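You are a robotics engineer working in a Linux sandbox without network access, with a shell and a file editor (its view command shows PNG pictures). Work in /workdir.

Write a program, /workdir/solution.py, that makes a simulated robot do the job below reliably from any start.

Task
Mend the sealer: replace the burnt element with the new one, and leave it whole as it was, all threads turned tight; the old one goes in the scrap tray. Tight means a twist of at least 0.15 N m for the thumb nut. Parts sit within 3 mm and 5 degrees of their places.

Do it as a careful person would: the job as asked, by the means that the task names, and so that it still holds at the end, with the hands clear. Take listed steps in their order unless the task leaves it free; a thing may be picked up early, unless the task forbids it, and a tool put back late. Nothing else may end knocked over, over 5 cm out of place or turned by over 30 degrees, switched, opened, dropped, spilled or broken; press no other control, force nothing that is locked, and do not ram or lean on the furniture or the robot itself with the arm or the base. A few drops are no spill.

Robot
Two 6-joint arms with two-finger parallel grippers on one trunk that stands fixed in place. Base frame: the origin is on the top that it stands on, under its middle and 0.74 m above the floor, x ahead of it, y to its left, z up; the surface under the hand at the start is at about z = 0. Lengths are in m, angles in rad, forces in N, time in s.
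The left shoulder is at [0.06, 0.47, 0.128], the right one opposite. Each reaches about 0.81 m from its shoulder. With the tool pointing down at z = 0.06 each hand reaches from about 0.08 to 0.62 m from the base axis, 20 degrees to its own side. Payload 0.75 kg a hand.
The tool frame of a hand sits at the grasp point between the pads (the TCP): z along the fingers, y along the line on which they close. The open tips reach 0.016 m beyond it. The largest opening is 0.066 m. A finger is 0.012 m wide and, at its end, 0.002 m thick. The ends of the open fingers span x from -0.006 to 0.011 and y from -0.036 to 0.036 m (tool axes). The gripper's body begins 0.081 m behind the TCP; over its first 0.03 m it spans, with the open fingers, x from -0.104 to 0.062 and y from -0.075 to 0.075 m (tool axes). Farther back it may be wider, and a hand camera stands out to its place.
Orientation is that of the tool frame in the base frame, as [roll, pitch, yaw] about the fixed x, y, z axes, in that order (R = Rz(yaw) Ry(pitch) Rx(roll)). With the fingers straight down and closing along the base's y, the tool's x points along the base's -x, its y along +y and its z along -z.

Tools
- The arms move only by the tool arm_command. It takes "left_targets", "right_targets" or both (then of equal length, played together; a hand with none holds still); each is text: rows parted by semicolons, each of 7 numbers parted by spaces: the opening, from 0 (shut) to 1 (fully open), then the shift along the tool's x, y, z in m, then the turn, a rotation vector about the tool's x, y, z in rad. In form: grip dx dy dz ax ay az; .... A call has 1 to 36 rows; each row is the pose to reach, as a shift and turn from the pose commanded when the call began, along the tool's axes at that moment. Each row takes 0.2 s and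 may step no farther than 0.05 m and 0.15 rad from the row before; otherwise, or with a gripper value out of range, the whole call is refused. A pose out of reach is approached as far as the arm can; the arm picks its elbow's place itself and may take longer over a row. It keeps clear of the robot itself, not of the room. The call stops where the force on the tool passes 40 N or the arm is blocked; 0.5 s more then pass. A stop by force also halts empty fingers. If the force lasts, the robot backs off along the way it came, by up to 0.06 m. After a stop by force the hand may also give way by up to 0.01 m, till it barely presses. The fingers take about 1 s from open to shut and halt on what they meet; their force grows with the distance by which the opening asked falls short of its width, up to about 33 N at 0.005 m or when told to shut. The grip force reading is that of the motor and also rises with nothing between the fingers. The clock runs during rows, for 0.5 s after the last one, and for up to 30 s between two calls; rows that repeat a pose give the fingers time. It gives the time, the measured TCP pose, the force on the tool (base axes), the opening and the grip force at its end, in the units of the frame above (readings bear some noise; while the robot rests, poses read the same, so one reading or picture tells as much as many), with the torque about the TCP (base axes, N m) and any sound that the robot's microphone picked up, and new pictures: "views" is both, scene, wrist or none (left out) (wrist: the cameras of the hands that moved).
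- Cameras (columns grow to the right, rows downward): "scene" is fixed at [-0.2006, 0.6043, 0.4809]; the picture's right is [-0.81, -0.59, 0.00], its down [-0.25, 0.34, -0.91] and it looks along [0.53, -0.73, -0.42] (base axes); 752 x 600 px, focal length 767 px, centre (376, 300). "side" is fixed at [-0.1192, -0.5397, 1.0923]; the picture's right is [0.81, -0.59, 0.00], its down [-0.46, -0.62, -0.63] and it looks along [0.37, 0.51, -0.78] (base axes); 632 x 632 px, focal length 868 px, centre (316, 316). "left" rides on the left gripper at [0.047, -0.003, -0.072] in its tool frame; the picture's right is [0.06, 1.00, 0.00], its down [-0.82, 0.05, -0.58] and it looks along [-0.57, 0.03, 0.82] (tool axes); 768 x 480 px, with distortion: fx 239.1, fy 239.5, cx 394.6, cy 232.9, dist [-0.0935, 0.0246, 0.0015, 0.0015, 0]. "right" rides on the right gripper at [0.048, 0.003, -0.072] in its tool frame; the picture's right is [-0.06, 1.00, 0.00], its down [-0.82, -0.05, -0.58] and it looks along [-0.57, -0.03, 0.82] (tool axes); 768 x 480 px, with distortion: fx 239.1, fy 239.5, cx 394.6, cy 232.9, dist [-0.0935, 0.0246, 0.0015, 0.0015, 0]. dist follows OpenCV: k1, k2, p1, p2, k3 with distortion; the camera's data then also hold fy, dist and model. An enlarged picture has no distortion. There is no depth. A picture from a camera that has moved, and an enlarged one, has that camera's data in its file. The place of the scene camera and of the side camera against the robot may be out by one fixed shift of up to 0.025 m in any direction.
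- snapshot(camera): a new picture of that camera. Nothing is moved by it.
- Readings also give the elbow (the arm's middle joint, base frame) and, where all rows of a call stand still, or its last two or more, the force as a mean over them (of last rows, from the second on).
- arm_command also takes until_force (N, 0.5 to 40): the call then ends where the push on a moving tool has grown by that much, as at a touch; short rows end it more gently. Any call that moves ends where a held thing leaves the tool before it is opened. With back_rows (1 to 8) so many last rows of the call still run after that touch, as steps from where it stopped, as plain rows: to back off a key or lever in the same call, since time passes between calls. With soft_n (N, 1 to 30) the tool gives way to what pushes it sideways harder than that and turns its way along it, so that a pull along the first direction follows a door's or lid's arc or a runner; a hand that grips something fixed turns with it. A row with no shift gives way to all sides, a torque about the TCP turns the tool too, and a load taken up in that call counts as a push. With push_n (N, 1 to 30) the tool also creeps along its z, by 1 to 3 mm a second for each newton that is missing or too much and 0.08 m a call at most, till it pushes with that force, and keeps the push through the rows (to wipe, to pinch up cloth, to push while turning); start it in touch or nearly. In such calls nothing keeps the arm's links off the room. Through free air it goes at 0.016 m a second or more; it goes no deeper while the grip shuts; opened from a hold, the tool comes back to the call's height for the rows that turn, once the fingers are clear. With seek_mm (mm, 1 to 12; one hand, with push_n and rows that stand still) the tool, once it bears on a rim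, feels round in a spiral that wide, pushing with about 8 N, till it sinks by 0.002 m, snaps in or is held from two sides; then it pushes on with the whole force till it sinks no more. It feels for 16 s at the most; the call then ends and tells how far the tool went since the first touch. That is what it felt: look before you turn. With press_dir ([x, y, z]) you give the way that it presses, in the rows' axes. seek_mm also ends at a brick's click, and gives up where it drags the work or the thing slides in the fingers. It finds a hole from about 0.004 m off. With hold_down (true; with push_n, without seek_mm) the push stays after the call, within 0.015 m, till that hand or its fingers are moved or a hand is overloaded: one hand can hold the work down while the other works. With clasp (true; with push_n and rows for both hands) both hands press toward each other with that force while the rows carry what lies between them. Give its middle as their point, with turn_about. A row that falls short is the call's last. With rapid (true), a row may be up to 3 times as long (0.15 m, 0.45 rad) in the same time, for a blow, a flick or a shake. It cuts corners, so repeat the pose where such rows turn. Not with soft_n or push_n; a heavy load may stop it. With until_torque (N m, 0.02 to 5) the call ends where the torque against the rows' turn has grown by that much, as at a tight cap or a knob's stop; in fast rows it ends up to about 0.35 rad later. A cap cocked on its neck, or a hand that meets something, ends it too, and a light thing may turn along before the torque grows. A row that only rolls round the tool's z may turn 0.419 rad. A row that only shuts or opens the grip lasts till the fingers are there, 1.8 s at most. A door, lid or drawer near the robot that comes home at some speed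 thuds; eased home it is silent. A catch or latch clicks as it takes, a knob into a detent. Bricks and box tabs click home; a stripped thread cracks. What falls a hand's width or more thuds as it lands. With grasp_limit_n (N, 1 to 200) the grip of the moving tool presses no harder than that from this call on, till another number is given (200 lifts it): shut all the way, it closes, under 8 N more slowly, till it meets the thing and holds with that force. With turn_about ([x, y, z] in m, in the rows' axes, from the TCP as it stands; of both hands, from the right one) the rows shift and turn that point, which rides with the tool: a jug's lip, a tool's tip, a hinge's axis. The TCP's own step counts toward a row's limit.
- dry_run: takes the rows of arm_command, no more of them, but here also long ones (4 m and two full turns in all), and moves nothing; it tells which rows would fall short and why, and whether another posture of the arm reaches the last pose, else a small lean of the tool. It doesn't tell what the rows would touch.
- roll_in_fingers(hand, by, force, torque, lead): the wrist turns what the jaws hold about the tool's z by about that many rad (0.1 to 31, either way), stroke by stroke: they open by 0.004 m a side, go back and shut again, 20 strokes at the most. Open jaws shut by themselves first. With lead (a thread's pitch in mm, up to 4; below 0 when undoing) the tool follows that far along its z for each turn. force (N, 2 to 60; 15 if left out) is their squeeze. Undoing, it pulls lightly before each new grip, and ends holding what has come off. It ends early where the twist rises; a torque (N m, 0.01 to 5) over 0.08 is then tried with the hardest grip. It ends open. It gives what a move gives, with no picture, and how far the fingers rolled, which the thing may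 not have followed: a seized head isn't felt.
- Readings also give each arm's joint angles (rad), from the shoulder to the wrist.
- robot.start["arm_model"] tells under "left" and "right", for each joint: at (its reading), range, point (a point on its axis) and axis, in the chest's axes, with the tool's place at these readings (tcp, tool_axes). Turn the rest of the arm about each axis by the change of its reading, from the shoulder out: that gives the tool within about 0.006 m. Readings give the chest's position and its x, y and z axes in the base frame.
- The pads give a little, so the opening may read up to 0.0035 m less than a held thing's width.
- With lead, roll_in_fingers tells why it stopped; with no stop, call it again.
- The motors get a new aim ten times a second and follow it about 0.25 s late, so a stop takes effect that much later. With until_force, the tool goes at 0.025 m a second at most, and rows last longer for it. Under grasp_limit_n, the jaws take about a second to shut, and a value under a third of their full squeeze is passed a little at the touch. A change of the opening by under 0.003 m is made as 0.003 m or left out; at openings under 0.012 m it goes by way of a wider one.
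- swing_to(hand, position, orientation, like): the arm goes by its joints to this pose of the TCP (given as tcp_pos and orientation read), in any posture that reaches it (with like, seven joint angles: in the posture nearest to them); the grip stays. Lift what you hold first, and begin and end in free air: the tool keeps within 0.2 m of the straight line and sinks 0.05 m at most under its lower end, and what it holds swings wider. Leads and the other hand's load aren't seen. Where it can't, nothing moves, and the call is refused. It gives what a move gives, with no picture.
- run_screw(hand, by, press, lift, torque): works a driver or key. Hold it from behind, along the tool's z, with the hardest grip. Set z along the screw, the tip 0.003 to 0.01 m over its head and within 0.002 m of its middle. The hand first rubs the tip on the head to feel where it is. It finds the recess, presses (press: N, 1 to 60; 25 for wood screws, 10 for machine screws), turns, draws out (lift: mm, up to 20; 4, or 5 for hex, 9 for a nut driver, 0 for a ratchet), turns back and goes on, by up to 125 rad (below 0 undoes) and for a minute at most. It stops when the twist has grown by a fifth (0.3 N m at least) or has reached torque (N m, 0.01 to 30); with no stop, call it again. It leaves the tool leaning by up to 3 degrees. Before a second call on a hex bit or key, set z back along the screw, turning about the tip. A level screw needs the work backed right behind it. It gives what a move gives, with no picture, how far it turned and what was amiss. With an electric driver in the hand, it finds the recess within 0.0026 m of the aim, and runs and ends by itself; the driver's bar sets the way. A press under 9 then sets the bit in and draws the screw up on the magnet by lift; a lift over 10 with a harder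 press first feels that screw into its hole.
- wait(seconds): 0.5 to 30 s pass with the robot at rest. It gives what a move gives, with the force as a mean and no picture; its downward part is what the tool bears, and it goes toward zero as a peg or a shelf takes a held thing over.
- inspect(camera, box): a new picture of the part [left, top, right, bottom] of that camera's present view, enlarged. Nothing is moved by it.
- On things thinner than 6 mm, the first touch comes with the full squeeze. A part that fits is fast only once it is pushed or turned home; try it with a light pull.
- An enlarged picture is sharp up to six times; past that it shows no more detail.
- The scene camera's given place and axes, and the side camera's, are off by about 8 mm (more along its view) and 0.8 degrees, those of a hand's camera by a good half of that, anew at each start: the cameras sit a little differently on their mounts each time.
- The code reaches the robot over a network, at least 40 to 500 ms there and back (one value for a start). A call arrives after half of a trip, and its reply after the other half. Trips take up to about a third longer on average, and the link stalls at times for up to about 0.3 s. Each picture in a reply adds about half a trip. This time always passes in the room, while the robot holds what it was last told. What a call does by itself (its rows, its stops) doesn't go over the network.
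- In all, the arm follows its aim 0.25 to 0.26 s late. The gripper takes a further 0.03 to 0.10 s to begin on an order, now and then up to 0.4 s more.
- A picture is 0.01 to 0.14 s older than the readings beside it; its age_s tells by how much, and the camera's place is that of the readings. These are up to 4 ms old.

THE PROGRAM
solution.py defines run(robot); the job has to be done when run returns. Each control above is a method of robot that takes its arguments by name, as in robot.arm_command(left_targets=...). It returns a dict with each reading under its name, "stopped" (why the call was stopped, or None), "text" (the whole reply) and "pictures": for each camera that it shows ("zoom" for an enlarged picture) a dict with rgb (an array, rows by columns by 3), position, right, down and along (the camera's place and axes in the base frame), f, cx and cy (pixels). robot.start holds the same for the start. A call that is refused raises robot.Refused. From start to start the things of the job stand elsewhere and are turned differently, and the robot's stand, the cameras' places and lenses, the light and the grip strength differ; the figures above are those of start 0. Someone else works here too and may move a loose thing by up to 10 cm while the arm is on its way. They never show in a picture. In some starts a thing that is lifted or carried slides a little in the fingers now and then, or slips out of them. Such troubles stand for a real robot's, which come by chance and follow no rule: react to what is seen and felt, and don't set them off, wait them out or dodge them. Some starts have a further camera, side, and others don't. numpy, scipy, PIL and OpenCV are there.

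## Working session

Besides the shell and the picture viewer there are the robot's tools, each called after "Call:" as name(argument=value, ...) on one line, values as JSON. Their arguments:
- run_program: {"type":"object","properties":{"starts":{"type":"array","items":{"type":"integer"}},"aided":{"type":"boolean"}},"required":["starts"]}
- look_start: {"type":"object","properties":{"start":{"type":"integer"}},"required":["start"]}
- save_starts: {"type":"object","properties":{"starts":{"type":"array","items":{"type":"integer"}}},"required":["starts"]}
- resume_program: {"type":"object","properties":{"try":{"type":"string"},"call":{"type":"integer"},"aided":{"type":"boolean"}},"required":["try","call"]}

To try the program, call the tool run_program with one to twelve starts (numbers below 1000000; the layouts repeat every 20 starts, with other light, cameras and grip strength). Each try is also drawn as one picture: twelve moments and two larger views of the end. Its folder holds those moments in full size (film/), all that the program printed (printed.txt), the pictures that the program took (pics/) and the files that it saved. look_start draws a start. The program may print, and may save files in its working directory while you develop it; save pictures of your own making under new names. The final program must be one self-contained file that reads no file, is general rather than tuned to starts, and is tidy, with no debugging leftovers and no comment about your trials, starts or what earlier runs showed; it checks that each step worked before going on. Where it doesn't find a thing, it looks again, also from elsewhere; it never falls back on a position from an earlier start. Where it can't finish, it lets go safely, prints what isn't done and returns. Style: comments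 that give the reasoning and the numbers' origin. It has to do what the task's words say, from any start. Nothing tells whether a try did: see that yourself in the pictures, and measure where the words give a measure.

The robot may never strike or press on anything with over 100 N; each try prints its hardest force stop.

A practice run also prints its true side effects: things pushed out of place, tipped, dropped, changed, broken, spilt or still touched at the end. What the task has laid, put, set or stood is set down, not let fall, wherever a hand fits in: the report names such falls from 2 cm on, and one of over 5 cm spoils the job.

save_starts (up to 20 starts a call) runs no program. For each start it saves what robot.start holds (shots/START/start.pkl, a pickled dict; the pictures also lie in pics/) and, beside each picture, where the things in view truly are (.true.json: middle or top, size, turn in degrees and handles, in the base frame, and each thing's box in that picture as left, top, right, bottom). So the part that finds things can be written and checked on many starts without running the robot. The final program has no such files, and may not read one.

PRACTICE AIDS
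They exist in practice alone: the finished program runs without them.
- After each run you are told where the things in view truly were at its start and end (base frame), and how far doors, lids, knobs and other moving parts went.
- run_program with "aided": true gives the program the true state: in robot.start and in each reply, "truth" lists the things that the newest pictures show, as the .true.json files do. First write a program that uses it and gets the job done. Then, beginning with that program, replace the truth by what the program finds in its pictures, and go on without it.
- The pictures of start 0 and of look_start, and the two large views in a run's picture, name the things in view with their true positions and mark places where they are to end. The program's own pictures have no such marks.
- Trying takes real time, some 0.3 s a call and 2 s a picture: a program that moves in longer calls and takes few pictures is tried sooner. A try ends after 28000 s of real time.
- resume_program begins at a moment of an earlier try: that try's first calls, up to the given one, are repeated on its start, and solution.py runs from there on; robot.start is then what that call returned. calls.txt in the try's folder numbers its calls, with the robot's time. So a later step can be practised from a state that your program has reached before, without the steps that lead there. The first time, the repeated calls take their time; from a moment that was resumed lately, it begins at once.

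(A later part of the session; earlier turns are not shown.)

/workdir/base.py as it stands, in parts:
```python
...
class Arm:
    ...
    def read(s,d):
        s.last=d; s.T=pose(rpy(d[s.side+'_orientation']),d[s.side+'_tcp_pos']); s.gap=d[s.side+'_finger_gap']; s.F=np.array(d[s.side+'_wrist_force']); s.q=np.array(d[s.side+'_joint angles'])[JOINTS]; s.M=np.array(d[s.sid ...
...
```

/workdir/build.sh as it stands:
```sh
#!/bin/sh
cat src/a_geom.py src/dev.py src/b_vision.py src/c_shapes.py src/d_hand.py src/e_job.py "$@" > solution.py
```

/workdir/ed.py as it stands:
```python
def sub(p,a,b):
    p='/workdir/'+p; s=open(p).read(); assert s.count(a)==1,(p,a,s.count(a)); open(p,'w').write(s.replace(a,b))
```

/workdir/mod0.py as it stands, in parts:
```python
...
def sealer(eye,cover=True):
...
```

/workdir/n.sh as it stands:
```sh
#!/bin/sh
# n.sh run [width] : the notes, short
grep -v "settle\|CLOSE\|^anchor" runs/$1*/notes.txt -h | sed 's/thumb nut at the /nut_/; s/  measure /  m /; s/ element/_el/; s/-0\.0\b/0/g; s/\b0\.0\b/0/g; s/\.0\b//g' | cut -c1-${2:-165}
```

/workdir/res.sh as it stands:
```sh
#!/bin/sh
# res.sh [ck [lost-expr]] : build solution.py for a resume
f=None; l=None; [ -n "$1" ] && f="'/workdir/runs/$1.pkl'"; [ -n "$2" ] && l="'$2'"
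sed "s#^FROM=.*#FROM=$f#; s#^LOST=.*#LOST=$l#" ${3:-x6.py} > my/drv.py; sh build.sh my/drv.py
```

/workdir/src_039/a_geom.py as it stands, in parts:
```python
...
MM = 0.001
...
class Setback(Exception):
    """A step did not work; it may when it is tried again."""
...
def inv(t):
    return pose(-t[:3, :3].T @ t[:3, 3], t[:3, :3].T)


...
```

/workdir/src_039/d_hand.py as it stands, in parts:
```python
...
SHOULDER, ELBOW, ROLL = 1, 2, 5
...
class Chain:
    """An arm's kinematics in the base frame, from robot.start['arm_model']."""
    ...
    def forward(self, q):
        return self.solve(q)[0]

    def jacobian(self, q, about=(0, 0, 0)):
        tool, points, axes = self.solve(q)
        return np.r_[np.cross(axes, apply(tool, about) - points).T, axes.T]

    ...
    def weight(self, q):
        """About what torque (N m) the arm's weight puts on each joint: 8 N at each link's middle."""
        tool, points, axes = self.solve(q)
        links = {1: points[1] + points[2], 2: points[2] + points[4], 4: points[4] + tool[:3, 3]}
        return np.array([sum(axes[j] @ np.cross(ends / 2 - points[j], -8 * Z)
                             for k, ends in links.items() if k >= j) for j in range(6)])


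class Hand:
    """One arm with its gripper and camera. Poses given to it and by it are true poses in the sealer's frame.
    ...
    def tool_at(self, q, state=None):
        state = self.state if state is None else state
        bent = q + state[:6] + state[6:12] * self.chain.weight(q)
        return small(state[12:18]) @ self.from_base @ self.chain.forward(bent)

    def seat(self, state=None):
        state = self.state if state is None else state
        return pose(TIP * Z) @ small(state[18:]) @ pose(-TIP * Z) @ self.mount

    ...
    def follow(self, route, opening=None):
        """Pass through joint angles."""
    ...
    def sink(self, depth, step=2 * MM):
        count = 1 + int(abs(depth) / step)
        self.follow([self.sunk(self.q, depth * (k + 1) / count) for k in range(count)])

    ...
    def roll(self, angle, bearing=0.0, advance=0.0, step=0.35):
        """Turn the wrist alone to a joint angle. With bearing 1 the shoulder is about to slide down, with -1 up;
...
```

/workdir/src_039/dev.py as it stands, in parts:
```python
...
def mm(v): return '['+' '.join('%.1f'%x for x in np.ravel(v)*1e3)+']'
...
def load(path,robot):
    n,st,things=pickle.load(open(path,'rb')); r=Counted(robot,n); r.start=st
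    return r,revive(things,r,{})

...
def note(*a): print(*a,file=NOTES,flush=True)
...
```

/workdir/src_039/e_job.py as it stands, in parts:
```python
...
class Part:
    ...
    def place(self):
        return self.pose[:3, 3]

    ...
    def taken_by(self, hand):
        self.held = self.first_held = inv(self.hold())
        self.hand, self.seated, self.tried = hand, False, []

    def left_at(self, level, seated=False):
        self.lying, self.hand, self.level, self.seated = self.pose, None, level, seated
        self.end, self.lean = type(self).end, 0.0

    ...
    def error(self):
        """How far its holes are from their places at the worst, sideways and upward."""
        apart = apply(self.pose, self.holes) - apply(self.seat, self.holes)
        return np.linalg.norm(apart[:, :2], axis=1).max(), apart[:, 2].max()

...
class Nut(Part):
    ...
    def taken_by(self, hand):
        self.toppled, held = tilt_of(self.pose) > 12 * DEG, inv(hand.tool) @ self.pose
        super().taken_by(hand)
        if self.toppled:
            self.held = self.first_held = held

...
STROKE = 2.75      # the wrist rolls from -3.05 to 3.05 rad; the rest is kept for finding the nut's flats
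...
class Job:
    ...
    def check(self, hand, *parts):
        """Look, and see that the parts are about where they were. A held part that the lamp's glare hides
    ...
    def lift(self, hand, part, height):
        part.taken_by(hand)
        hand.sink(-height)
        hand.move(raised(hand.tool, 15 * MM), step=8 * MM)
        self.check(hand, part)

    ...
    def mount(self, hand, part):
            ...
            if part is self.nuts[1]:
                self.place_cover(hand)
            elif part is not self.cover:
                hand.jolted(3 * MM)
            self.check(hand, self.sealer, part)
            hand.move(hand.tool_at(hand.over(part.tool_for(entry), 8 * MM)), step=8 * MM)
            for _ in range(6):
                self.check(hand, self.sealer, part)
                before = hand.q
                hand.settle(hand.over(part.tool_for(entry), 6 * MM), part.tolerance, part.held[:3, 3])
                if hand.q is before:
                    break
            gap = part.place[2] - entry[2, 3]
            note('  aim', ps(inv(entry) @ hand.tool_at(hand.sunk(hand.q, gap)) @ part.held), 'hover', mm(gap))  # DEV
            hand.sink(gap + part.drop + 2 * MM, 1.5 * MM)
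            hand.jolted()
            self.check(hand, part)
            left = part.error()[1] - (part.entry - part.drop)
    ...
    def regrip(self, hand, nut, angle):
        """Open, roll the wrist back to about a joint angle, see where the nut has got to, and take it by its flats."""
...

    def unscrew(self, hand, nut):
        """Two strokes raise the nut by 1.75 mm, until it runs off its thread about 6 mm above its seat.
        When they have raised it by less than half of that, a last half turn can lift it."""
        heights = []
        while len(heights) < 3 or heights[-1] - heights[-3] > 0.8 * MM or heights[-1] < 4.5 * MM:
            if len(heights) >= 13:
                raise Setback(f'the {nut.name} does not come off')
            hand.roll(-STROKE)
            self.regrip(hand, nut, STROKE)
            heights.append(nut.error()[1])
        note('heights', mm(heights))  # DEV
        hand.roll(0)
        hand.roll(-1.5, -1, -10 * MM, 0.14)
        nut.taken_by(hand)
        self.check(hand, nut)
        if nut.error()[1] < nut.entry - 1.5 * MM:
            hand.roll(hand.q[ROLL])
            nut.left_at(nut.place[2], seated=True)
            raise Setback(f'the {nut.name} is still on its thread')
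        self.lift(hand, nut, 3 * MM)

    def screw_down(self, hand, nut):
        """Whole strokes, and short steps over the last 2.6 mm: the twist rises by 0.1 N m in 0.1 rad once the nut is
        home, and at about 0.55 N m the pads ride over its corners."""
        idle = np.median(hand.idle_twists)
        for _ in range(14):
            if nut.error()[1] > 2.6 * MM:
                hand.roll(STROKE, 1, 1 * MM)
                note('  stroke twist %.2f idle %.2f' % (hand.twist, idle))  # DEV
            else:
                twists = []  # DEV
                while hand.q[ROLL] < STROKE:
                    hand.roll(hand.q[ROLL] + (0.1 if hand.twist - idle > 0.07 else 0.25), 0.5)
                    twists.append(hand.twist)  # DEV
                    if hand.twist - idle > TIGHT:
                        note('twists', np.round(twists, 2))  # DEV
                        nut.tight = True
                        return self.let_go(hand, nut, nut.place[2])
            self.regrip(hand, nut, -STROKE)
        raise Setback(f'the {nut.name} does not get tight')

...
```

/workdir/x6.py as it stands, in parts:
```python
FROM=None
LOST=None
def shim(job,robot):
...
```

```bash
cd /workdir && python - <<'E'
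import pickle,numpy as np,glob
np.set_printoptions(precision=3,suppress=True,linewidth=170)
for r in sorted(glob.glob('runs/040_*')+glob.glob('runs/036_*')+glob.glob('runs/034_*')):
    M,S=pickle.load(open(r+'/moves.pkl','rb'))
    bad=[(i,s) for i,s in enumerate(S) if abs(s[6]-s[1]-s[2])[2]>0.016]
    print(r,len(S),'min elbow %.2f'%min(s[1][2] for s in S),'bad',len(bad))
    for i,s in bad[:5]:
        print('   ',i,s[0],s[1],'chg',s[2]*1e3,'miss',(s[6]-s[1]-s[2])*1e3,'bias',s[7][2]*1e3)
E
grep -n "" runs/040_start0/calls.txt | sed -n 203,210p | cut -c1-260
```

```text
runs/034_start10 81 min elbow 0.72 bad 1
    45 left [ 1.156  0.762  0.848 -0.051  1.497 -0.41 ] chg [ 0.     0.     0.     0.     0.    -3.206] miss [  0.127  -3.445  18.937  -0.278 -12.423   1.969] bias -0.6497383142035359
runs/034_start2 70 min elbow 0.91 bad 0
runs/034_start4 71 min elbow 1.13 bad 0
runs/034_start9 77 min elbow 1.23 bad 0
runs/036_start11 98 min elbow 0.63 bad 0
runs/036_start12 125 min elbow 0.94 bad 0
runs/036_start13 39 min elbow 0.88 bad 0
runs/036_start14 138 min elbow 0.69 bad 3
    41 right [1.161 0.792 0.775 0.119 1.566 2.662] chg [ 0.     0.     0.    -5.63   4.562  0.   ] miss [ -0.967   3.997 -21.86   -0.544  10.294  -0.913] bias -0.22846481440438124
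    94 right [ 1.158  0.813  0.739  0.12   1.596 -2.911] chg [0.    4.657 0.    0.    0.    0.   ] miss [  0.105   9.818 -20.489   2.116  10.804  -0.508] bias -7.701068093642543
    111 right [ 1.164  0.826  0.734  0.107  1.608 -2.604] chg [ 0.    -6.142  0.     0.    -5.397  0.   ] miss [-0.511 -8.934 16.673  0.197 -5.545 -1.316] bias -5.081075328173056
runs/036_start15 113 min elbow 0.86 bad 0
runs/036_start16 79 min elbow 1.08 bad 0
runs/040_start0 173 min elbow 0.62 bad 5
    53 right [1.189 0.881 0.64  0.058 1.635 2.914] chg [0.    0.    0.    0.    5.37  4.433] miss [ -0.139  -2.172 -17.642   0.167   5.041  -0.949] bias -8.0
    61 right [1.186 0.823 0.751 0.061 1.546 2.606] chg [0.    0.    0.    0.    7.153 0.   ] miss [  0.304   0.565 -21.656   0.991  12.159   1.504] bias -8.0
    62 right [1.187 0.824 0.729 0.062 1.565 2.608] chg [0.    9.887 0.    0.    6.653 0.   ] miss [ -0.635  14.129 -24.118   2.076  15.707  -1.736] bias -8.0
    63 right [1.166 0.823 0.689 0.058 1.566 0.95 ] chg [ 0.     3.803  0.     3.789  0.    12.955] miss [  0.056  12.698 -18.228  -2.827  10.763  -0.26 ] bias -0.9600000000000001
    64 right [1.166 0.84  0.671 0.059 1.576 0.963] chg [0.    0.    0.    0.    0.    0.648] miss [ -0.319   1.758 -24.033  -1.836  12.416   1.712] bias -1.9200000000000002
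runs/040_start1 75 min elbow 1.11 bad 0
runs/040_start3 76 min elbow 1.09 bad 0
runs/040_start5 163 min elbow 1.08 bad 0
runs/040_start6 76 min elbow 0.90 bad 0
203:203 370.9 s arm_command
204:204 372.6 s arm_command
205:205 374.2 s arm_command
206:206 375.8 s arm_command
207:207 380.1 s arm_command
208:208 381.7 s arm_command
209:209 385.9 s arm_command
210:210 386.1 s inspect
```

```bash
cd /workdir && cat > t30.py <<'E'
import pickle,numpy as np,glob,sys
src=''.join(open('src/%s.py'%n).read() for n in ('a_geom','b_vision','c_shapes','d_hand')); exec(src)
np.set_printoptions(precision=1,suppress=True,linewidth=170)
for r in sorted(glob.glob('runs/040_*')+glob.glob('runs/036_*')+glob.glob('runs/034_*')):
    M,S=pickle.load(open(r+'/moves.pkl','rb')); st=pickle.load(open(r+'/ck_1.pkl','rb'))[1]
    ch=Chain(st,'right'); A=[];y=[];J_=[];Q=[]
    rows=[(m[2],m[3],m[4]) for m in M if m[0]=='right' and m[5]>1]+[(s[3],s[5],s[6]) for s in S if s[0]=='right']
    for way,last,q in rows:
        w=ch.weight(q); res=q-(last+Hand.SAG*w-way*(Hand.FRICTION+Hand.LOADED_FRICTION*abs(w)))
        T=ch.forward(q); J=ch.jacobian(q); Ji=np.linalg.inv(J)
        for j in range(6):
            if abs(way[j])==1:
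                A.append(np.r_[np.eye(6)[j],Ji[j]]/Hand.SCATTER[j]); y.append(res[j]/Hand.SCATTER[j]); J_.append(j); Q.append(q)
    A=np.array(A);y=np.array(y);J_=np.array(J_)
    out=[]
    for cols in ([],range(6),range(6,12),range(6,9)):
        cols=list(cols); w=np.ones(len(y)); x=np.zeros(len(cols))
        for _ in range(5):
            if cols: x=np.linalg.lstsq(A[:,cols]*w[:,None],y*w,rcond=None)[0]
            e=y-A[:,cols]@x; w=1/np.sqrt(1+(e/2)**2)
        out.append((np.mean(np.minimum(e**2,16)),x))
    print(r[5:],len(y),' '.join('%.2f'%o[0] for o in out),'joint',out[1][1]*1e3,'cart',out[2][1]*1e3)
E
python t30.py
```

```text
034_start10 368 1.18 1.16 1.16 1.17 joint [ 0.6 -0.3  0.9 -0.6 -0.6  0.9] cart [ 0.1  0.1  0.1  0.6 -0.8 -0.6]
034_start2 496 3.71 3.60 3.63 3.69 joint [ 2.3 -0.6 -0.1  2.6 -0.   2.8] cart [-0.5  0.2  0.3  1.5  1.3 -3. ]
034_start4 433 1.15 1.05 1.06 1.06 joint [-1.3  1.   0.2  0.6 -0.4 -1.8] cart [ 0.3 -0.2 -0.4 -0.5  0.7  0.5]
034_start9 398 1.33 1.10 1.10 1.12 joint [-0.5  2.7 -0.3 -0.2 -2.6 -1.7] cart [ 0.4  0.6 -0.7  0.8 -0.6  1.4]
036_start11 400 1.10 1.07 1.00 1.02 joint [-0.6  0.1  0.5 -0.2 -1.2 -0.1] cart [ 0.1 -0.6 -0.7 -1.6  0.5 -0.6]
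036_start12 469 1.36 1.00 0.97 0.98 joint [ 1.7  3.1 -5.2  0.2  1.4  1.4] cart [-0.5  1.3  0.   0.2  0.   0.9]
036_start13 420 0.67 0.60 0.60 0.61 joint [-0.5  1.3  1.  -0.9 -1.3 -0.8] cart [ 0.4 -0.1 -0.6 -0.6 -0.6  0.5]
036_start14 519 1.33 1.16 1.16 1.17 joint [-0.5  3.1 -1.5 -0.2 -0.5 -1.1] cart [ 0.3  0.3 -0.9 -0.8  0.1  0.9]
036_start15 443 1.29 1.19 1.18 1.21 joint [ 0.1  0.8 -1.6 -1.2 -0.4  1.4] cart [ 0.4  0.5  0.2  1.1 -1.7 -0.9]
036_start16 526 0.70 0.69 0.68 0.69 joint [-0.3 -0.4  0.2 -0.6 -0.2  0. ] cart [ 0.2 -0.2  0.  -0.  -0.5 -0.3]
040_start0 603 1.59 1.19 1.14 1.15 joint [ 0.8  3.1 -4.5 -1.   2.8  1. ] cart [ 0.   0.5 -0.  -1.4 -0.3  0. ]
040_start1 450 0.91 0.88 0.89 0.89 joint [-0.3  0.8 -0.3  0.2  0.9 -0.5] cart [ 0.2 -0.  -0.  -0.6  0.4  0.1]
040_start3 467 1.27 1.15 1.12 1.14 joint [ 2.5  0.1  0.5  0.5 -0.2  1.3] cart [-1.2  0.2 -0.4 -0.8  1.1  0.9]
040_start5 535 1.71 1.25 1.21 1.21 joint [-1.2  1.9 -4.5 -0.   5.3  0. ] cart [ 0.5  0.6  1.1 -0.3 -0.1 -0.2]
040_start6 404 0.83 0.80 0.80 0.81 joint [-0.   1.  -0.2  0.3 -0.5 -0.9] cart [ 0.2  0.2 -0.1  0.5  0.1  0.5]
```

```bash
cd /workdir && cat > t31.py <<'E'
import pickle,numpy as np,glob,sys
src=''.join(open('src/%s.py'%n).read() for n in ('a_geom','b_vision','c_shapes','d_hand')); exec(src)
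np.set_printoptions(precision=0,suppress=True,linewidth=170)
r=sys.argv[1]
M,S=pickle.load(open(r+'/moves.pkl','rb')); st=pickle.load(open(r+'/ck_1.pkl','rb'))[1]
ch=Chain(st,'right')
for i in range(int(sys.argv[2]),int(sys.argv[3])):
    side,q,change,way,short,last,q2,bias=S[i]; k=[1,2,4]
    print(i,'q',q[k]*1e3,'roll %.1f'%q[5],'way',way[k],'cmd-q',(last-q)[k]*1e3,'went',(q2-q)[k]*1e3,'rest-cmd',(q2-last)[k]*1e3,'bias',bias[k]*1e3)
print(ch.weight(q)*1e3, np.linalg.inv(ch.jacobian(q))[2])
E
python t31.py runs/040_start0 40 66
```

```text
40 q [ 809.  737. 1564.] roll -0.1 way [-1  0  0] cmd-q [-59.  -2.  -4.] went [-1. -7.  2.] rest-cmd [58. -5.  6.] bias [ 3. -7.  4.]
41 q [ 839.  727. 1568.] roll -0.1 way [ 0  0 -1] cmd-q [-32.  -1.  -3.] went [-2.  1.  9.] rest-cmd [30.  2. 11.] bias [ 3. -7.  5.]
42 q [ 836.  714. 1577.] roll 2.7 way [ 1  0 -1] cmd-q [-0. -1. -1.] went [11. -1.  2.] rest-cmd [11.  1.  3.] bias [ 3. -7.  4.]
43 q [ 847.  713. 1579.] roll 2.8 way [ 0  0 -1] cmd-q [-32.  -1.  -2.] went [-3.  1.  5.] rest-cmd [29.  2.  7.] bias [ 3. -7.  4.]
44 q [ 847.  694. 1595.] roll 2.6 way [ 1  0 -1] cmd-q [-0. -1. -3.] went [ 18. -12.  14.] rest-cmd [ 18. -11.  17.] bias [ 4. -8.  5.]
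45 q [ 865.  683. 1609.] roll 2.6 way [0 0 0] cmd-q [-32.  -1.  -5.] went [-1. -5. -1.] rest-cmd [32. -4.  4.] bias [ 4. -8.  5.]
46 q [ 864.  678. 1608.] roll 2.6 way [ 0  0 -1] cmd-q [-32.  -1.  -3.] went [-2. -0.  7.] rest-cmd [30.  1. 10.] bias [ 3. -8.  5.]
47 q [ 862.  678. 1615.] roll 2.6 way [0 0 0] cmd-q [-32.  -1.  -5.] went [ 1. -8.  6.] rest-cmd [33. -7. 11.] bias [ 4. -8.  6.]
48 q [ 863.  670. 1621.] roll 2.6 way [1 0 0] cmd-q [-4. -1. -6.] went [ 1.  8. -7.] rest-cmd [ 5.  9. -2.] bias [ 3. -7.  5.]
49 q [ 870.  663. 1619.] roll 2.9 way [0 0 0] cmd-q [-32.  -2.  -5.] went [-0.  4. -4.] rest-cmd [31.  6.  0.] bias [ 3. -7.  4.]
50 q [ 870.  667. 1615.] roll 2.9 way [ 0  0 -1] cmd-q [-31.  -2.  -4.] went [  0. -12.   9.] rest-cmd [ 32. -10.  12.] bias [ 3. -8.  5.]
51 q [ 870.  655. 1624.] roll 2.9 way [ 1  0 -1] cmd-q [-3. -1. -4.] went [11. -5.  9.] rest-cmd [14. -4. 13.] bias [ 3. -8.  5.]
52 q [ 882.  650. 1633.] roll 2.9 way [0 0 0] cmd-q [-32.  -1.  -5.] went [ -0. -10.   2.] rest-cmd [32. -9.  7.] bias [ 3. -8.  5.]
53 q [ 881.  640. 1635.] roll 2.9 way [ 0  0 -1] cmd-q [-32.  -1.  -4.] went [ -2. -18.  10.] rest-cmd [ 30. -17.  14.] bias [ 3. -8.  6.]
54 q [ 879.  623. 1645.] roll 2.9 way [-1  1 -1] cmd-q [-117.  157. -122.] went [ -59.  141. -107.] rest-cmd [ 58. -15.  14.] bias [ 4. -8.  7.]
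55 q [ 815.  777. 1518.] roll 2.6 way [ 0  0 -1] cmd-q [-32.  -1.   1.] went [-0. -5. 12.] rest-cmd [32. -4. 11.] bias [ 4. -8.  7.]
56 q [ 816.  766. 1529.] roll 3.0 way [ 0  0 -1] cmd-q [-32.  -1.   1.] went [-2. -5. 18.] rest-cmd [30. -4. 16.] bias [ 4. -8.  7.]
57 q [ 814.  761. 1547.] roll 3.0 way [1 0 0] cmd-q [-3. -1. -7.] went [ 9. -1. -1.] rest-cmd [12. -0.  6.] bias [ 4. -8.  7.]
58 q [ 821.  758. 1539.] roll 2.7 way [ 0  0 -1] cmd-q [-32.  -1.  -3.] went [2. 0. 0.] rest-cmd [34.  1.  4.] bias [ 4. -8.  6.]
59 q [ 824.  758. 1539.] roll 2.7 way [ 0  0 -1] cmd-q [-32.  -1.  -4.] went [-2.  2.  7.] rest-cmd [31.  2. 11.] bias [ 4. -8.  6.]
60 q [ 816.  749. 1543.] roll 2.6 way [ 1  0 -1] cmd-q [-3. -1.  2.] went [7. 2. 3.] rest-cmd [10.  3.  1.] bias [ 4. -8.  5.]
61 q [ 823.  751. 1546.] roll 2.6 way [ 0  0 -1] cmd-q [-32.  -1.  -2.] went [  1. -22.  19.] rest-cmd [ 33. -21.  22.] bias [ 4. -8.  6.]
62 q [ 824.  729. 1565.] roll 2.6 way [ 1  0 -1] cmd-q [-0. -1. -4.] went [ 24. -24.  22.] rest-cmd [ 24. -23.  26.] bias [ 5. -8.  7.]
63 q [ 823.  689. 1566.] roll 1.0 way [1 0 0] cmd-q [-2. -9.  0.] went [ 17. -18.  11.] rest-cmd [19. -9. 11.] bias [ 1. -1.  1.]
64 q [ 840.  671. 1576.] roll 1.0 way [0 0 0] cmd-q [-29.  -8.  -1.] went [  2. -24.  12.] rest-cmd [ 31. -16.  13.] bias [ 1. -2.  2.]
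65 q [ 841.  647. 1589.] roll 1.0 way [ 1  0 -1] cmd-q [ 0. -7.  5.] went [12. -6. 16.] rest-cmd [12.  0. 10.] bias [ 2. -3.  2.]
[   0. 8907. 3640.  -45.   52.    0.] [ -6. -13.  -5.   3.  -1.  -0.]
```

```bash
cd /workdir && PYTHONPATH=. python - <<'E'
from ed import sub
s=open('src/e_job.py').read()
a=s.index("    def unscrew(self"); b=s.index("    def screw_down(self")
sub('src/e_job.py', s[a:b], '''    def comes_off(self, hand, nut):
        """End a stroke in a light pull. A nut that follows it is in the hand; otherwise the hand comes down again."""
        hand.roll(1.3 - STROKE)
        before, sitting = hand.q, nut.pose
        hand.roll(-STROKE, -1, -7 * MM, 0.14)
        nut.taken_by(hand)
        note('  pull: rose', mm(hand.place - hand.tool_at(before)[:3, 3]), hand.force)  # DEV
        self.check(hand, nut)
        if nut.error()[1] > 8.5 * MM:
            return True
        hand.follow([np.r_[before[:ROLL], hand.q[ROLL]]])
        nut.left_at(sitting[2, 3], seated=True)
        return False

    def unscrew(self, hand, nut):
        """A stroke raises the nut by 0.9 mm, until it runs off its thread 6.3 mm above its seat.
        Let go there it might topple, so each of the last strokes tries whether it is free."""
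        for _ in range(14):
            note('heights', mm(nut.error()[1]))  # DEV
            if nut.error()[1] < 5 * MM:
                hand.roll(-STROKE)
            elif self.comes_off(hand, nut):
                return self.lift(hand, nut, 5 * MM)
            self.regrip(hand, nut, STROKE)
        raise Setback(f'the {nut.name} does not come off')

''')
sub('src/e_job.py', "before, sitting = hand.q, nut.pose\n", "before = hand.q\n")
sub('src/e_job.py', "nut.left_at(sitting[2, 3], seated=True)", "nut.left_at(nut.place[2], seated=True)")
E
grep CHECKPOINT runs/040_start0/notes.txt | head -4
cat > x10.py <<'E'
exec(open('/workdir/x6.py').read())
E
rm x10.py; grep -n "def run" -A8 x6.py | head -12
```

```text
CHECKPOINT 1 call 0
CHECKPOINT 2 call 11
CHECKPOINT 3 call 123
CHECKPOINT 4 call 267
13:def run(robot):
14-    k=0
15-    if FROM: robot,(job,k)=load(FROM,robot); shim(job,robot)
16-    else: robot=Counted(robot); job=Job(robot)
17-    steps=job.steps()
18-    try:
19-        for i in range(k,len(steps)):
20-            what,step=steps[i]; note('=====',what,'pic',len(LOG))
21-            for attempt in range(8):
```

```bash
cd /workdir && sed -i 's/^LOST=None/LOST=None\nLAST=99/; s/for i in range(k,len(steps)):/for i in range(k,min(LAST,len(steps))):/' x6.py && ./res.sh && sed -i 's/^LAST=99/LAST=4/' solution.py && grep -n "^LAST" solution.py
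```

```text
1911:LAST=4
```

Call:
run_program(starts=[0,7], aided=true)

```text
start 0: the program ran to its end; ended at 321 s after 179 calls; force stops 0; side effects: none; picture: runs/041_start0/film.png
truly, at the start (base frame, m): new element middle [0.432, 0.025, 0.021], turned -100.0 degrees; element cover middle [0.278, -0.015, 0.067], turned -90.0 degrees; thumb nut middle [0.263, 0.055, 0.07], turned -90.0 degrees; thumb nut middle [0.263, -0.085, 0.07], turned -90.0 degrees; burnt element middle [0.297, -0.015, 0.069], turned -90.0 degrees; scrap top [0.327, 0.225, 0.004], turned -90.0 degrees; spare sealer arm middle [0.297, -0.3, 0.25], turned to 125.0 degrees (shut 0.0, open 125.0); spare sealer middle [0.291, -0.04, 0.056], turned -90.0 degrees; scrap tray middle [0.327, 0.225, 0.013], turned -90.0 degrees; element rest middle [0.432, 0.025, 0.008], turned -100.0 degrees; leaflet middle [0.591, -0.052, 0.133], turned -91.0 degrees; bottle cap middle [0.237, 0.455, 0.011], turned 90.0 degrees; refill bottle middle [0.327, 0.515, 0.07], turned -168.0 degrees; refill bottle middle [0.412, 0.515, 0.07], turned -121.0 degrees; bottle cap middle [0.237, 0.515, 0.011], turned 90.0 degrees; refill bottle middle [0.327, 0.6, 0.07], turned 98.0 degrees
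truly, at the end (base frame, m): new element middle [0.432, 0.025, 0.021], turned -100.0 degrees; element cover middle [0.275, -0.019, 0.067], turned -89.0 degrees; thumb nut middle [0.131, -0.16, 0.009], turned -71.0 degrees; thumb nut middle [0.179, -0.158, 0.009], turned -69.0 degrees; burnt element middle [0.293, -0.017, 0.069], turned -89.0 degrees; scrap top [0.327, 0.225, 0.004], turned -90.0 degrees; spare sealer middle [0.288, -0.042, 0.056], turned -89.0 degrees; bottle cap middle [0.237, 0.455, 0.011], turned 90.0 degrees; spare sealer arm middle [0.298, -0.302, 0.25], turned to 125.0 degrees (shut 0.0, open 125.0); scrap tray middle [0.327, 0.225, 0.013], turned -90.0 degrees; refill bottle middle [0.327, 0.515, 0.07], turned -168.0 degrees; bottle cap middle [0.237, 0.515, 0.011], turned 90.0 degrees; refill bottle middle [0.412, 0.515, 0.07], turned -121.0 degrees; bottle cap middle [0.237, 0.575, 0.011], turned 90.0 degrees; refill bottle middle [0.327, 0.6, 0.07], turned 98.0 degrees; element rest middle [0.432, 0.025, 0.008], turned -100.0 degrees
truly, parts that move: spare sealer arm turns from 0 (shut) to 125 (open) degrees: 125 at the start, 125 to 125 on the way, 125 at the end
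DONE

start 7: the program ran to its end; ended at 317 s after 189 calls; force stops 0; side effects: none; picture: runs/041_start7/film.png
truly, at the start (base frame, m): new element middle [0.465, -0.102, 0.021], turned -89.0 degrees; element cover middle [0.278, -0.065, 0.067], turned -90.0 degrees; thumb nut middle [0.263, 0.005, 0.07], turned -90.0 degrees; thumb nut middle [0.263, -0.135, 0.07], turned -90.0 degrees; burnt element middle [0.297, -0.065, 0.069], turned -90.0 degrees; scrap top [0.327, 0.175, 0.004], turned -90.0 degrees; spare sealer arm middle [0.297, -0.35, 0.25], turned to 125.0 degrees (shut 0.0, open 125.0); spare sealer middle [0.291, -0.09, 0.056], turned -90.0 degrees; scrap tray middle [0.327, 0.175, 0.013], turned -90.0 degrees; element rest middle [0.465, -0.102, 0.008], turned -89.0 degrees; leaflet middle [0.648, 0.002, 0.133], turned -91.0 degrees; bottle cap middle [0.237, 0.405, 0.011], turned 90.0 degrees; refill bottle middle [0.327, 0.465, 0.07], turned -168.0 degrees; refill bottle middle [0.412, 0.465, 0.07], turned -121.0 degrees
truly, at the end (base frame, m): new element middle [0.465, -0.102, 0.021], turned -89.0 degrees; element cover middle [0.278, -0.066, 0.067], turned -90.0 degrees; thumb nut middle [0.129, -0.208, 0.009], turned -23.0 degrees; thumb nut middle [0.178, -0.208, 0.009], turned -68.0 degrees; burnt element middle [0.296, -0.065, 0.069], turned -90.0 degrees; scrap top [0.327, 0.175, 0.004], turned -90.0 degrees; spare sealer middle [0.29, -0.09, 0.056], turned -90.0 degrees; bottle cap middle [0.237, 0.405, 0.011], turned 90.0 degrees; scrap tray middle [0.327, 0.175, 0.013], turned -90.0 degrees; spare sealer arm middle [0.298, -0.35, 0.25], turned to 125.0 degrees (shut 0.0, open 125.0); refill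 bottle middle [0.327, 0.465, 0.07], turned -168.0 degrees; bottle cap middle [0.237, 0.465, 0.011], turned 90.0 degrees; refill bottle middle [0.412, 0.465, 0.07], turned -121.0 degrees; bottle cap middle [0.237, 0.525, 0.011], turned 90.0 degrees; refill bottle middle [0.327, 0.55, 0.07], turned 98.0 degrees; element rest middle [0.465, -0.102, 0.008], turned -89.0 degrees
truly, parts that move: spare sealer arm turns from 0 (shut) to 125 (open) degrees: 125 at the start, 125 to 125 on the way, 125 at the end
DONE
```

```bash
cd /workdir && for s in 0 7; do ./n.sh 041_start$s 190 | grep -A2 -B1 "pull:" | grep -v "^--\|  roll"; echo; done
```

```text
  pull: rose [-0.6 0.3 0.7] [ -1.7   0.9 -18.7]
look 10 r 1.00 97 moved [0.5 0.1 -0.8] [-33.4 -70 87][-1.1 -1.3] gap 23.2 SEALER AT (0.291, -0.041, -90, 0)
  m nut_hinge 1.00 67 [-34.6 -70.8 83][-1.5 -1 -153.4]  moved [-1.1 -0.8 -1.1] held [1.3 0.3 -1.1][-0.3 0.3 4.6] TRUE [-34 -70] top 84 yaw 238 tilt 0
  pull: rose [-0.6 -1 0.6] [ -2.8  -2.3 -16.5]
look 12 r 1.00 99 moved [0.5 0.2 -0.2] [-34.2 -70.4 88.9][-1 -1.9] gap 23.2 SEALER AT (0.29, -0.042, -90, 0)
  m nut_hinge 1.00 67 [-34.7 -70.9 83.5][-1.4 -1.6 -163.1]  moved [-0.5 -0.4 -2.4] held [0.6 0.1 -2.4][-0.5 0.4 -5.1] TRUE [-34 -70] top 85 yaw 195 tilt 0
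  pull: rose [0.9 0.4 6.2] [ 2.9  5.7 -3.6]
look 14 r 0.99 104 moved [0.1 -0.5 0.2] [-32.3 -70.4 94.7][-1.7 -1.6] gap 23.2 
  m nut_hinge 0.84 54 [-31.9 -70.3 92.8][-3.4 -1.2 -153.9]  moved [0.4 0.2 1.1] held [-0.4 0 1.1][-0.4 -0.3 4.3] TRUE [-33 -70] top 93 yaw 147 tilt 5
  pull: rose [-1.1 -1.2 0.3] [ -1.7  -0.8 -14.9]
look 28 r 0.64 65 moved [1 1.5 1.4] [-35.6 70.1 89.1][-0.5 0.5] gap 23.2 SEALER AT (0.288, -0.042, -89, 0)
  m nut_front 1.00 66 [-35.2 70.6 86][-0.5 0.8 -155.7]  moved [0.4 0.4 -0.1] held [-0.6 -0.2 -0.1][0 0 -4.5] TRUE [-34.4 69.5] top 85 yaw 201 tilt 0
  pull: rose [0.5 -0.8 7.9] [ 3.2  9.9 -2.1]
look 30 r 0.78 81 moved [-0.9 1.3 0] [-33.9 70.3 96.9][0.7 0.7] gap 23.2 
  m nut_front 0.94 61 [-34.5 69.9 94.3][1.1 0.9 -147.9]  moved [-0.7 -0.5 0.4] held [0.9 0.1 0.4][-0.2 0.1 2.8] TRUE [-33.4 69.5] top 94 yaw 152 tilt 1

  pull: rose [-0.3 -0.7 1] [  2.9   3.  -12.2]
look 10 r 0.99 113 moved [-0.1 0 -0.8] [-34.4 -70.2 86.3][0.1 -1.9] gap 23.1 
  m nut_hinge 0.98 65 [-34.7 -70.5 83][-0.5 -2.1 -151.3]  moved [-0.3 -0.2 -0.3] held [0.3 0 -0.3][-0.4 0.1 5.1] TRUE [-34 -70] top 84 yaw 241 tilt 0
  pull: rose [-0.1 -0.5 0.9] [  0.   -0.3 -19.6]
look 12 r 0.99 115 moved [-0.3 -0.2 0.1] [-34.5 -70.2 88.4][0.4 -2.1] gap 23.1 
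  m nut_hinge 1.00 66 [-34.6 -70.4 83.9][0 -2.4 -161.2]  moved [-0.1 -0.2 -1.4] held [0.2 0.1 -1.4][-0.5 0.1 -5.3] TRUE [-34 -70] top 85 yaw 196 tilt 0
  pull: rose [0.1 -0.4 5.1] [ 3.4  3.5 -4. ]
look 14 r 1.00 120 moved [0.1 -0.3 0.2] [-33.1 -70.4 94.4][-0.7 -1.3] gap 23.1 
  m nut_hinge 1.00 67 [-33.1 -70.4 91.5][-1.6 -1.3 -153.2]  moved [0.1 0 0.1] held [-0.1 0 0.1][-0.2 -0.2 4.2] TRUE [-34 -71] top 91 yaw 149 tilt 3
  pull: rose [-1 -0.9 1] [-0.9 -0.4 -8.9]
look 28 r 0.65 73 moved [0.1 1.2 -0.1] [-35 70.7 89][-2.1 -0.5] gap 23.1 SEALER AT (0.29, -0.09, -90, 0)
  m nut_front 0.98 65 [-35.9 70.3 83.9][-2.1 0.1 -144.3]  moved [-0.8 -0.4 -2.1] held [0.8 -0.1 -2.1][0.3 0.5 5.4] TRUE [-34 70] top 85 yaw 247 tilt 0
  pull: rose [0.3 -0.6 5.6] [ 4.3  8.6 -2.7]
look 30 r 0.66 76 moved [-1.1 0.9 0.3] [-33.6 70.1 94.2][-2.3 -0.6] gap 23.1 
  m nut_front 1.00 64 [-33.3 70.4 92.3][-3.9 -0.1 -155.4]  moved [0.4 0.3 1.1] held [-0.5 -0.1 1.1][-0.1 -0.4 -5.3] TRUE [-33 69] top 92 yaw 202 tilt 5
```

```bash
cd /workdir && PYTHONPATH=. python - <<'E'
from ed import sub
s=open('src/e_job.py').read()
a=s.index("    def comes_off(self"); b=s.index("    def unscrew(self")
sub('src/e_job.py', s[a:b], '''    def comes_off(self, hand, nut):
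        """End a stroke in a pull of 4 mm, too light to lift the sealer. The thread lets the hand rise by 1 mm at most.
        A nut that follows farther is in the hand; otherwise the hand comes down again."""
        hand.roll(1.3 - STROKE)
        before, height = hand.q, hand.place[2]
        hand.roll(-STROKE, -1, -4 * MM, 0.14)
        note('  pull: rose', mm(hand.place - hand.tool_at(before)[:3, 3]), hand.force)  # DEV
        if hand.place[2] > height + 1.5 * MM:
            hand.sink(-4 * MM)
            nut.taken_by(hand)
            self.check(hand, nut)
            if nut.error()[1] > 8.5 * MM:
                return True
            nut.left_at(nut.place[2], seated=True)
        hand.follow([np.r_[before[:ROLL], hand.q[ROLL]]])
        return False

''')
sub('src/e_job.py', "if nut.error()[1] < 5 * MM:", "if nut.error()[1] < 5.4 * MM:")
E
./res.sh
```

```text
(no output)
```

Call:
run_program(starts=[7,8,17,18,19], aided=true)

```text
start 7: the program ran to its end; ended at 804 s after 498 calls; force stops 0; side effects: none; picture: runs/042_start7/film.png
truly, at the start (base frame, m): new element middle [0.465, -0.102, 0.021], turned -89.0 degrees; element cover middle [0.278, -0.065, 0.067], turned -90.0 degrees; thumb nut middle [0.263, 0.005, 0.07], turned -90.0 degrees; thumb nut middle [0.263, -0.135, 0.07], turned -90.0 degrees; burnt element middle [0.297, -0.065, 0.069], turned -90.0 degrees; scrap top [0.327, 0.175, 0.004], turned -90.0 degrees; spare sealer arm middle [0.297, -0.35, 0.25], turned to 125.0 degrees (shut 0.0, open 125.0); spare sealer middle [0.291, -0.09, 0.056], turned -90.0 degrees; scrap tray middle [0.327, 0.175, 0.013], turned -90.0 degrees; element rest middle [0.465, -0.102, 0.008], turned -89.0 degrees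; leaflet middle [0.648, 0.002, 0.133], turned -91.0 degrees; bottle cap middle [0.237, 0.405, 0.011], turned 90.0 degrees; refill bottle middle [0.327, 0.465, 0.07], turned -168.0 degrees; refill bottle middle [0.412, 0.465, 0.07], turned -121.0 degrees
truly, at the end (base frame, m): new element middle [0.295, -0.066, 0.069], turned -89.0 degrees; element cover middle [0.277, -0.065, 0.067], turned -89.0 degrees; thumb nut middle [0.261, 0.004, 0.07], turned -143.0 degrees; thumb nut middle [0.262, -0.136, 0.07], turned -121.0 degrees; burnt element middle [0.329, 0.176, 0.009], turned 0.0 degrees; scrap top [0.327, 0.175, 0.004], turned -90.0 degrees; spare sealer arm middle [0.298, -0.35, 0.25], turned to 125.0 degrees (shut 0.0, open 125.0); spare sealer middle [0.29, -0.09, 0.056], turned -89.0 degrees; bottle cap middle [0.237, 0.405, 0.011], turned 90.0 degrees; scrap tray middle [0.327, 0.175, 0.013], turned -90.0 degrees; bottle cap middle [0.237, 0.465, 0.011], turned 90.0 degrees; refill bottle middle [0.327, 0.465, 0.07], turned -168.0 degrees; bottle cap middle [0.237, 0.525, 0.011], turned 90.0 degrees; refill bottle middle [0.412, 0.465, 0.07], turned -121.0 degrees; refill bottle middle [0.327, 0.55, 0.07], turned 98.0 degrees; element rest middle [0.465, -0.102, 0.008], turned -89.0 degrees
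truly, parts that move: spare sealer arm turns from 0 (shut) to 125 (open) degrees: 125 at the start, 125 to 125 on the way, 125 at the end
DONE

start 8: the program ran to its end; ended at 877 s after 557 calls; force stops 0; side effects: none; picture: runs/042_start8/film.png
truly, at the start (base frame, m): new element middle [0.445, -0.127, 0.021], turned -95.0 degrees; element cover middle [0.278, -0.065, 0.067], turned -90.0 degrees; thumb nut middle [0.263, 0.005, 0.07], turned -90.0 degrees; thumb nut middle [0.263, -0.135, 0.07], turned -90.0 degrees; burnt element middle [0.297, -0.065, 0.069], turned -90.0 degrees; scrap top [0.327, 0.175, 0.004], turned -90.0 degrees; spare sealer arm middle [0.297, -0.35, 0.25], turned to 125.0 degrees (shut 0.0, open 125.0); scrap tray middle [0.327, 0.175, 0.013], turned -90.0 degrees; spare sealer middle [0.291, -0.09, 0.056], turned -90.0 degrees; element rest middle [0.445, -0.127, 0.008], turned -95.0 degrees; leaflet middle [0.641, -0.173, 0.133], turned -92.0 degrees; bottle cap middle [0.237, 0.405, 0.011], turned 90.0 degrees; refill bottle middle [0.327, 0.465, 0.07], turned -168.0 degrees; refill bottle middle [0.412, 0.465, 0.07], turned -121.0 degrees
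truly, at the end (base frame, m): new element middle [0.295, -0.065, 0.069], turned -90.0 degrees; element cover middle [0.278, -0.064, 0.067], turned -90.0 degrees; thumb nut middle [0.261, 0.005, 0.07], turned -151.0 degrees; thumb nut middle [0.262, -0.135, 0.07], turned -111.0 degrees; burnt element middle [0.329, 0.181, 0.009], turned 0.0 degrees; scrap top [0.327, 0.182, 0.004], turned -90.0 degrees; spare sealer arm middle [0.298, -0.35, 0.25], turned to 125.0 degrees (shut 0.0, open 125.0); spare sealer middle [0.29, -0.09, 0.056], turned -90.0 degrees; bottle cap middle [0.237, 0.405, 0.011], turned 90.0 degrees; scrap tray middle [0.327, 0.182, 0.013], turned -90.0 degrees; refill bottle middle [0.327, 0.465, 0.07], turned -168.0 degrees; bottle cap middle [0.237, 0.465, 0.011], turned 90.0 degrees; bottle cap middle [0.237, 0.525, 0.011], turned 90.0 degrees; refill bottle middle [0.412, 0.465, 0.07], turned -121.0 degrees; element rest middle [0.445, -0.127, 0.008], turned -95.0 degrees; refill bottle middle [0.327, 0.55, 0.07], turned 98.0 degrees
truly, parts that move: spare sealer arm turns from 0 (shut) to 125 (open) degrees: 125 at the start, 125 to 125 on the way, 125 at the end
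DONE

start 17: the program ran to its end; ended at 865 s after 561 calls; force stops 0; side effects: none; picture: runs/042_start17/film.png
truly, at the start (base frame, m): new element middle [0.336, -0.01, 0.021], turned -86.0 degrees; element cover middle [0.228, -0.065, 0.067], turned -90.0 degrees; thumb nut middle [0.213, 0.005, 0.07], turned -90.0 degrees; thumb nut middle [0.213, -0.135, 0.07], turned -90.0 degrees; burnt element middle [0.247, -0.065, 0.069], turned -90.0 degrees; scrap top [0.277, 0.175, 0.004], turned -90.0 degrees; spare sealer arm middle [0.247, -0.35, 0.25], turned to 125.0 degrees (shut 0.0, open 125.0); leaflet middle [0.528, -0.137, 0.133], turned -85.0 degrees; scrap tray middle [0.277, 0.175, 0.013], turned -90.0 degrees; spare sealer middle [0.241, -0.09, 0.056], turned -90.0 degrees; element rest middle [0.336, -0.01, 0.008], turned -86.0 degrees; refill bottle middle [0.362, 0.465, 0.07], turned -121.0 degrees; refill bottle middle [0.277, 0.465, 0.07], turned -168.0 degrees; bottle cap middle [0.187, 0.405, 0.011], turned 90.0 degrees; bottle cap middle [0.187, 0.465, 0.011], turned 90.0 degrees
truly, at the end (base frame, m): new element middle [0.246, -0.066, 0.069], turned -90.0 degrees; element cover middle [0.228, -0.066, 0.067], turned -90.0 degrees; thumb nut middle [0.212, 0.005, 0.07], turned -21.0 degrees; thumb nut middle [0.213, -0.135, 0.07], turned -145.0 degrees; burnt element middle [0.277, 0.176, 0.009], turned 0.0 degrees; scrap top [0.277, 0.175, 0.004], turned -90.0 degrees; spare sealer arm middle [0.248, -0.35, 0.25], turned to 125.0 degrees (shut 0.0, open 125.0); spare sealer middle [0.24, -0.09, 0.056], turned -90.0 degrees; bottle cap middle [0.187, 0.405, 0.011], turned 90.0 degrees; scrap tray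 middle [0.277, 0.175, 0.013], turned -90.0 degrees; refill bottle middle [0.277, 0.465, 0.07], turned -168.0 degrees; bottle cap middle [0.187, 0.465, 0.011], turned 90.0 degrees; bottle cap middle [0.187, 0.525, 0.011], turned 90.0 degrees; refill bottle middle [0.362, 0.465, 0.07], turned -121.0 degrees; refill bottle middle [0.277, 0.55, 0.07], turned 98.0 degrees; element rest middle [0.336, -0.01, 0.008], turned -86.0 degrees
truly, parts that move: spare sealer arm turns from 0 (shut) to 125 (open) degrees: 125 at the start, 125 to 125 on the way, 125 at the end
SETBACK screw the thumb nut at the front back on : the thumb nut at the front is not where it was call 263
DONE

start 18: the program ran to its end; ended at 973 s after 548 calls; force stops 0; side effects: none; picture: runs/042_start18/film.png
truly, at the start (base frame, m): new element middle [0.439, -0.163, 0.021], turned -117.0 degrees; element cover middle [0.278, -0.065, 0.067], turned -90.0 degrees; thumb nut middle [0.263, 0.005, 0.07], turned -90.0 degrees; thumb nut middle [0.263, -0.135, 0.07], turned -90.0 degrees; burnt element middle [0.297, -0.065, 0.069], turned -90.0 degrees; scrap top [0.327, 0.175, 0.004], turned -90.0 degrees; spare sealer arm middle [0.297, -0.35, 0.25], turned to 125.0 degrees (shut 0.0, open 125.0); scrap tray middle [0.327, 0.175, 0.013], turned -90.0 degrees; spare sealer middle [0.291, -0.09, 0.056], turned -90.0 degrees; element rest middle [0.439, -0.163, 0.008], turned -117.0 degrees; leaflet middle [0.63, -0.029, 0.133], turned -86.0 degrees; bottle cap middle [0.237, 0.405, 0.011], turned 90.0 degrees; refill bottle middle [0.327, 0.465, 0.07], turned -168.0 degrees; refill bottle middle [0.412, 0.465, 0.07], turned -121.0 degrees; bottle cap middle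 [0.237, 0.465, 0.011], turned 90.0 degrees
truly, at the end (base frame, m): new element middle [0.294, -0.065, 0.069], turned -89.0 degrees; element cover middle [0.277, -0.065, 0.067], turned -89.0 degrees; thumb nut middle [0.259, 0.004, 0.07], turned 63.0 degrees; thumb nut middle [0.261, -0.136, 0.07], turned -130.0 degrees; burnt element middle [0.329, 0.178, 0.009], turned 0.0 degrees; scrap top [0.327, 0.175, 0.004], turned -90.0 degrees; spare sealer arm middle [0.299, -0.35, 0.25], turned to 125.0 degrees (shut 0.0, open 125.0); spare sealer middle [0.289, -0.09, 0.056], turned -89.0 degrees; bottle cap middle [0.237, 0.405, 0.011], turned 90.0 degrees; scrap tray middle [0.327, 0.175, 0.013], turned -90.0 degrees; bottle cap middle [0.237, 0.465, 0.011], turned 90.0 degrees; refill bottle middle [0.327, 0.465, 0.07], turned -168.0 degrees; element rest middle [0.439, -0.163, 0.008], turned -117.0 degrees; bottle cap middle [0.237, 0.525, 0.011], turned 90.0 degrees; refill bottle middle [0.412, 0.465, 0.07], turned -121.0 degrees; refill bottle middle [0.327, 0.55, 0.07], turned 98.0 degrees
truly, parts that move: spare sealer arm turns from 0 (shut) to 125 (open) degrees: 125 at the start, 125 to 125 on the way, 125 at the end
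DONE

start 19: the program ran to its end; ended at 1000 s after 532 calls; force stops 0; side effects: none; picture: runs/042_start19/film.png
truly, at the start (base frame, m): new element middle [0.396, -0.136, 0.021], turned -76.0 degrees; element cover middle [0.278, -0.065, 0.067], turned -90.0 degrees; thumb nut middle [0.263, 0.005, 0.07], turned -90.0 degrees; thumb nut middle [0.263, -0.135, 0.07], turned -90.0 degrees; scrap top [0.327, 0.175, 0.004], turned -90.0 degrees; spare sealer arm middle [0.297, -0.35, 0.25], turned to 125.0 degrees (shut 0.0, open 125.0); scrap tray middle [0.327, 0.175, 0.013], turned -90.0 degrees; spare sealer middle [0.291, -0.09, 0.056], turned -90.0 degrees; element rest middle [0.396, -0.136, 0.008], turned -76.0 degrees; leaflet middle [0.589, -0.226, 0.133], turned -89.0 degrees; bottle cap middle [0.237, 0.405, 0.011], turned 90.0 degrees; refill bottle middle [0.327, 0.465, 0.07], turned -168.0 degrees; refill bottle middle [0.412, 0.465, 0.07], turned -121.0 degrees; bottle cap middle [0.237, 0.465, 0.011], turned 90.0 degrees
truly, at the end (base frame, m): new element middle [0.297, -0.066, 0.069], turned -90.0 degrees; element cover middle [0.279, -0.064, 0.067], turned -90.0 degrees; thumb nut middle [0.263, 0.005, 0.07], turned -114.0 degrees; thumb nut middle [0.263, -0.135, 0.07], turned -114.0 degrees; burnt element middle [0.33, 0.175, 0.009], turned 0.0 degrees; scrap top [0.327, 0.175, 0.004], turned -90.0 degrees; spare sealer arm middle [0.297, -0.35, 0.25], turned to 125.0 degrees (shut 0.0, open 125.0); spare sealer middle [0.291, -0.09, 0.056], turned -90.0 degrees; bottle cap middle [0.237, 0.405, 0.011], turned 90.0 degrees; scrap tray middle [0.327, 0.175, 0.013], turned -90.0 degrees; refill bottle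 middle [0.327, 0.465, 0.07], turned -168.0 degrees; bottle cap middle [0.237, 0.465, 0.011], turned 90.0 degrees; element rest middle [0.396, -0.136, 0.008], turned -76.0 degrees; bottle cap middle [0.237, 0.525, 0.011], turned 90.0 degrees; refill bottle middle [0.412, 0.465, 0.07], turned -121.0 degrees; refill bottle middle [0.327, 0.55, 0.07], turned 98.0 degrees
truly, parts that move: spare sealer arm turns from 0 (shut) to 125 (open) degrees: 125 at the start, 125 to 125 on the way, 125 at the end
DONE
```

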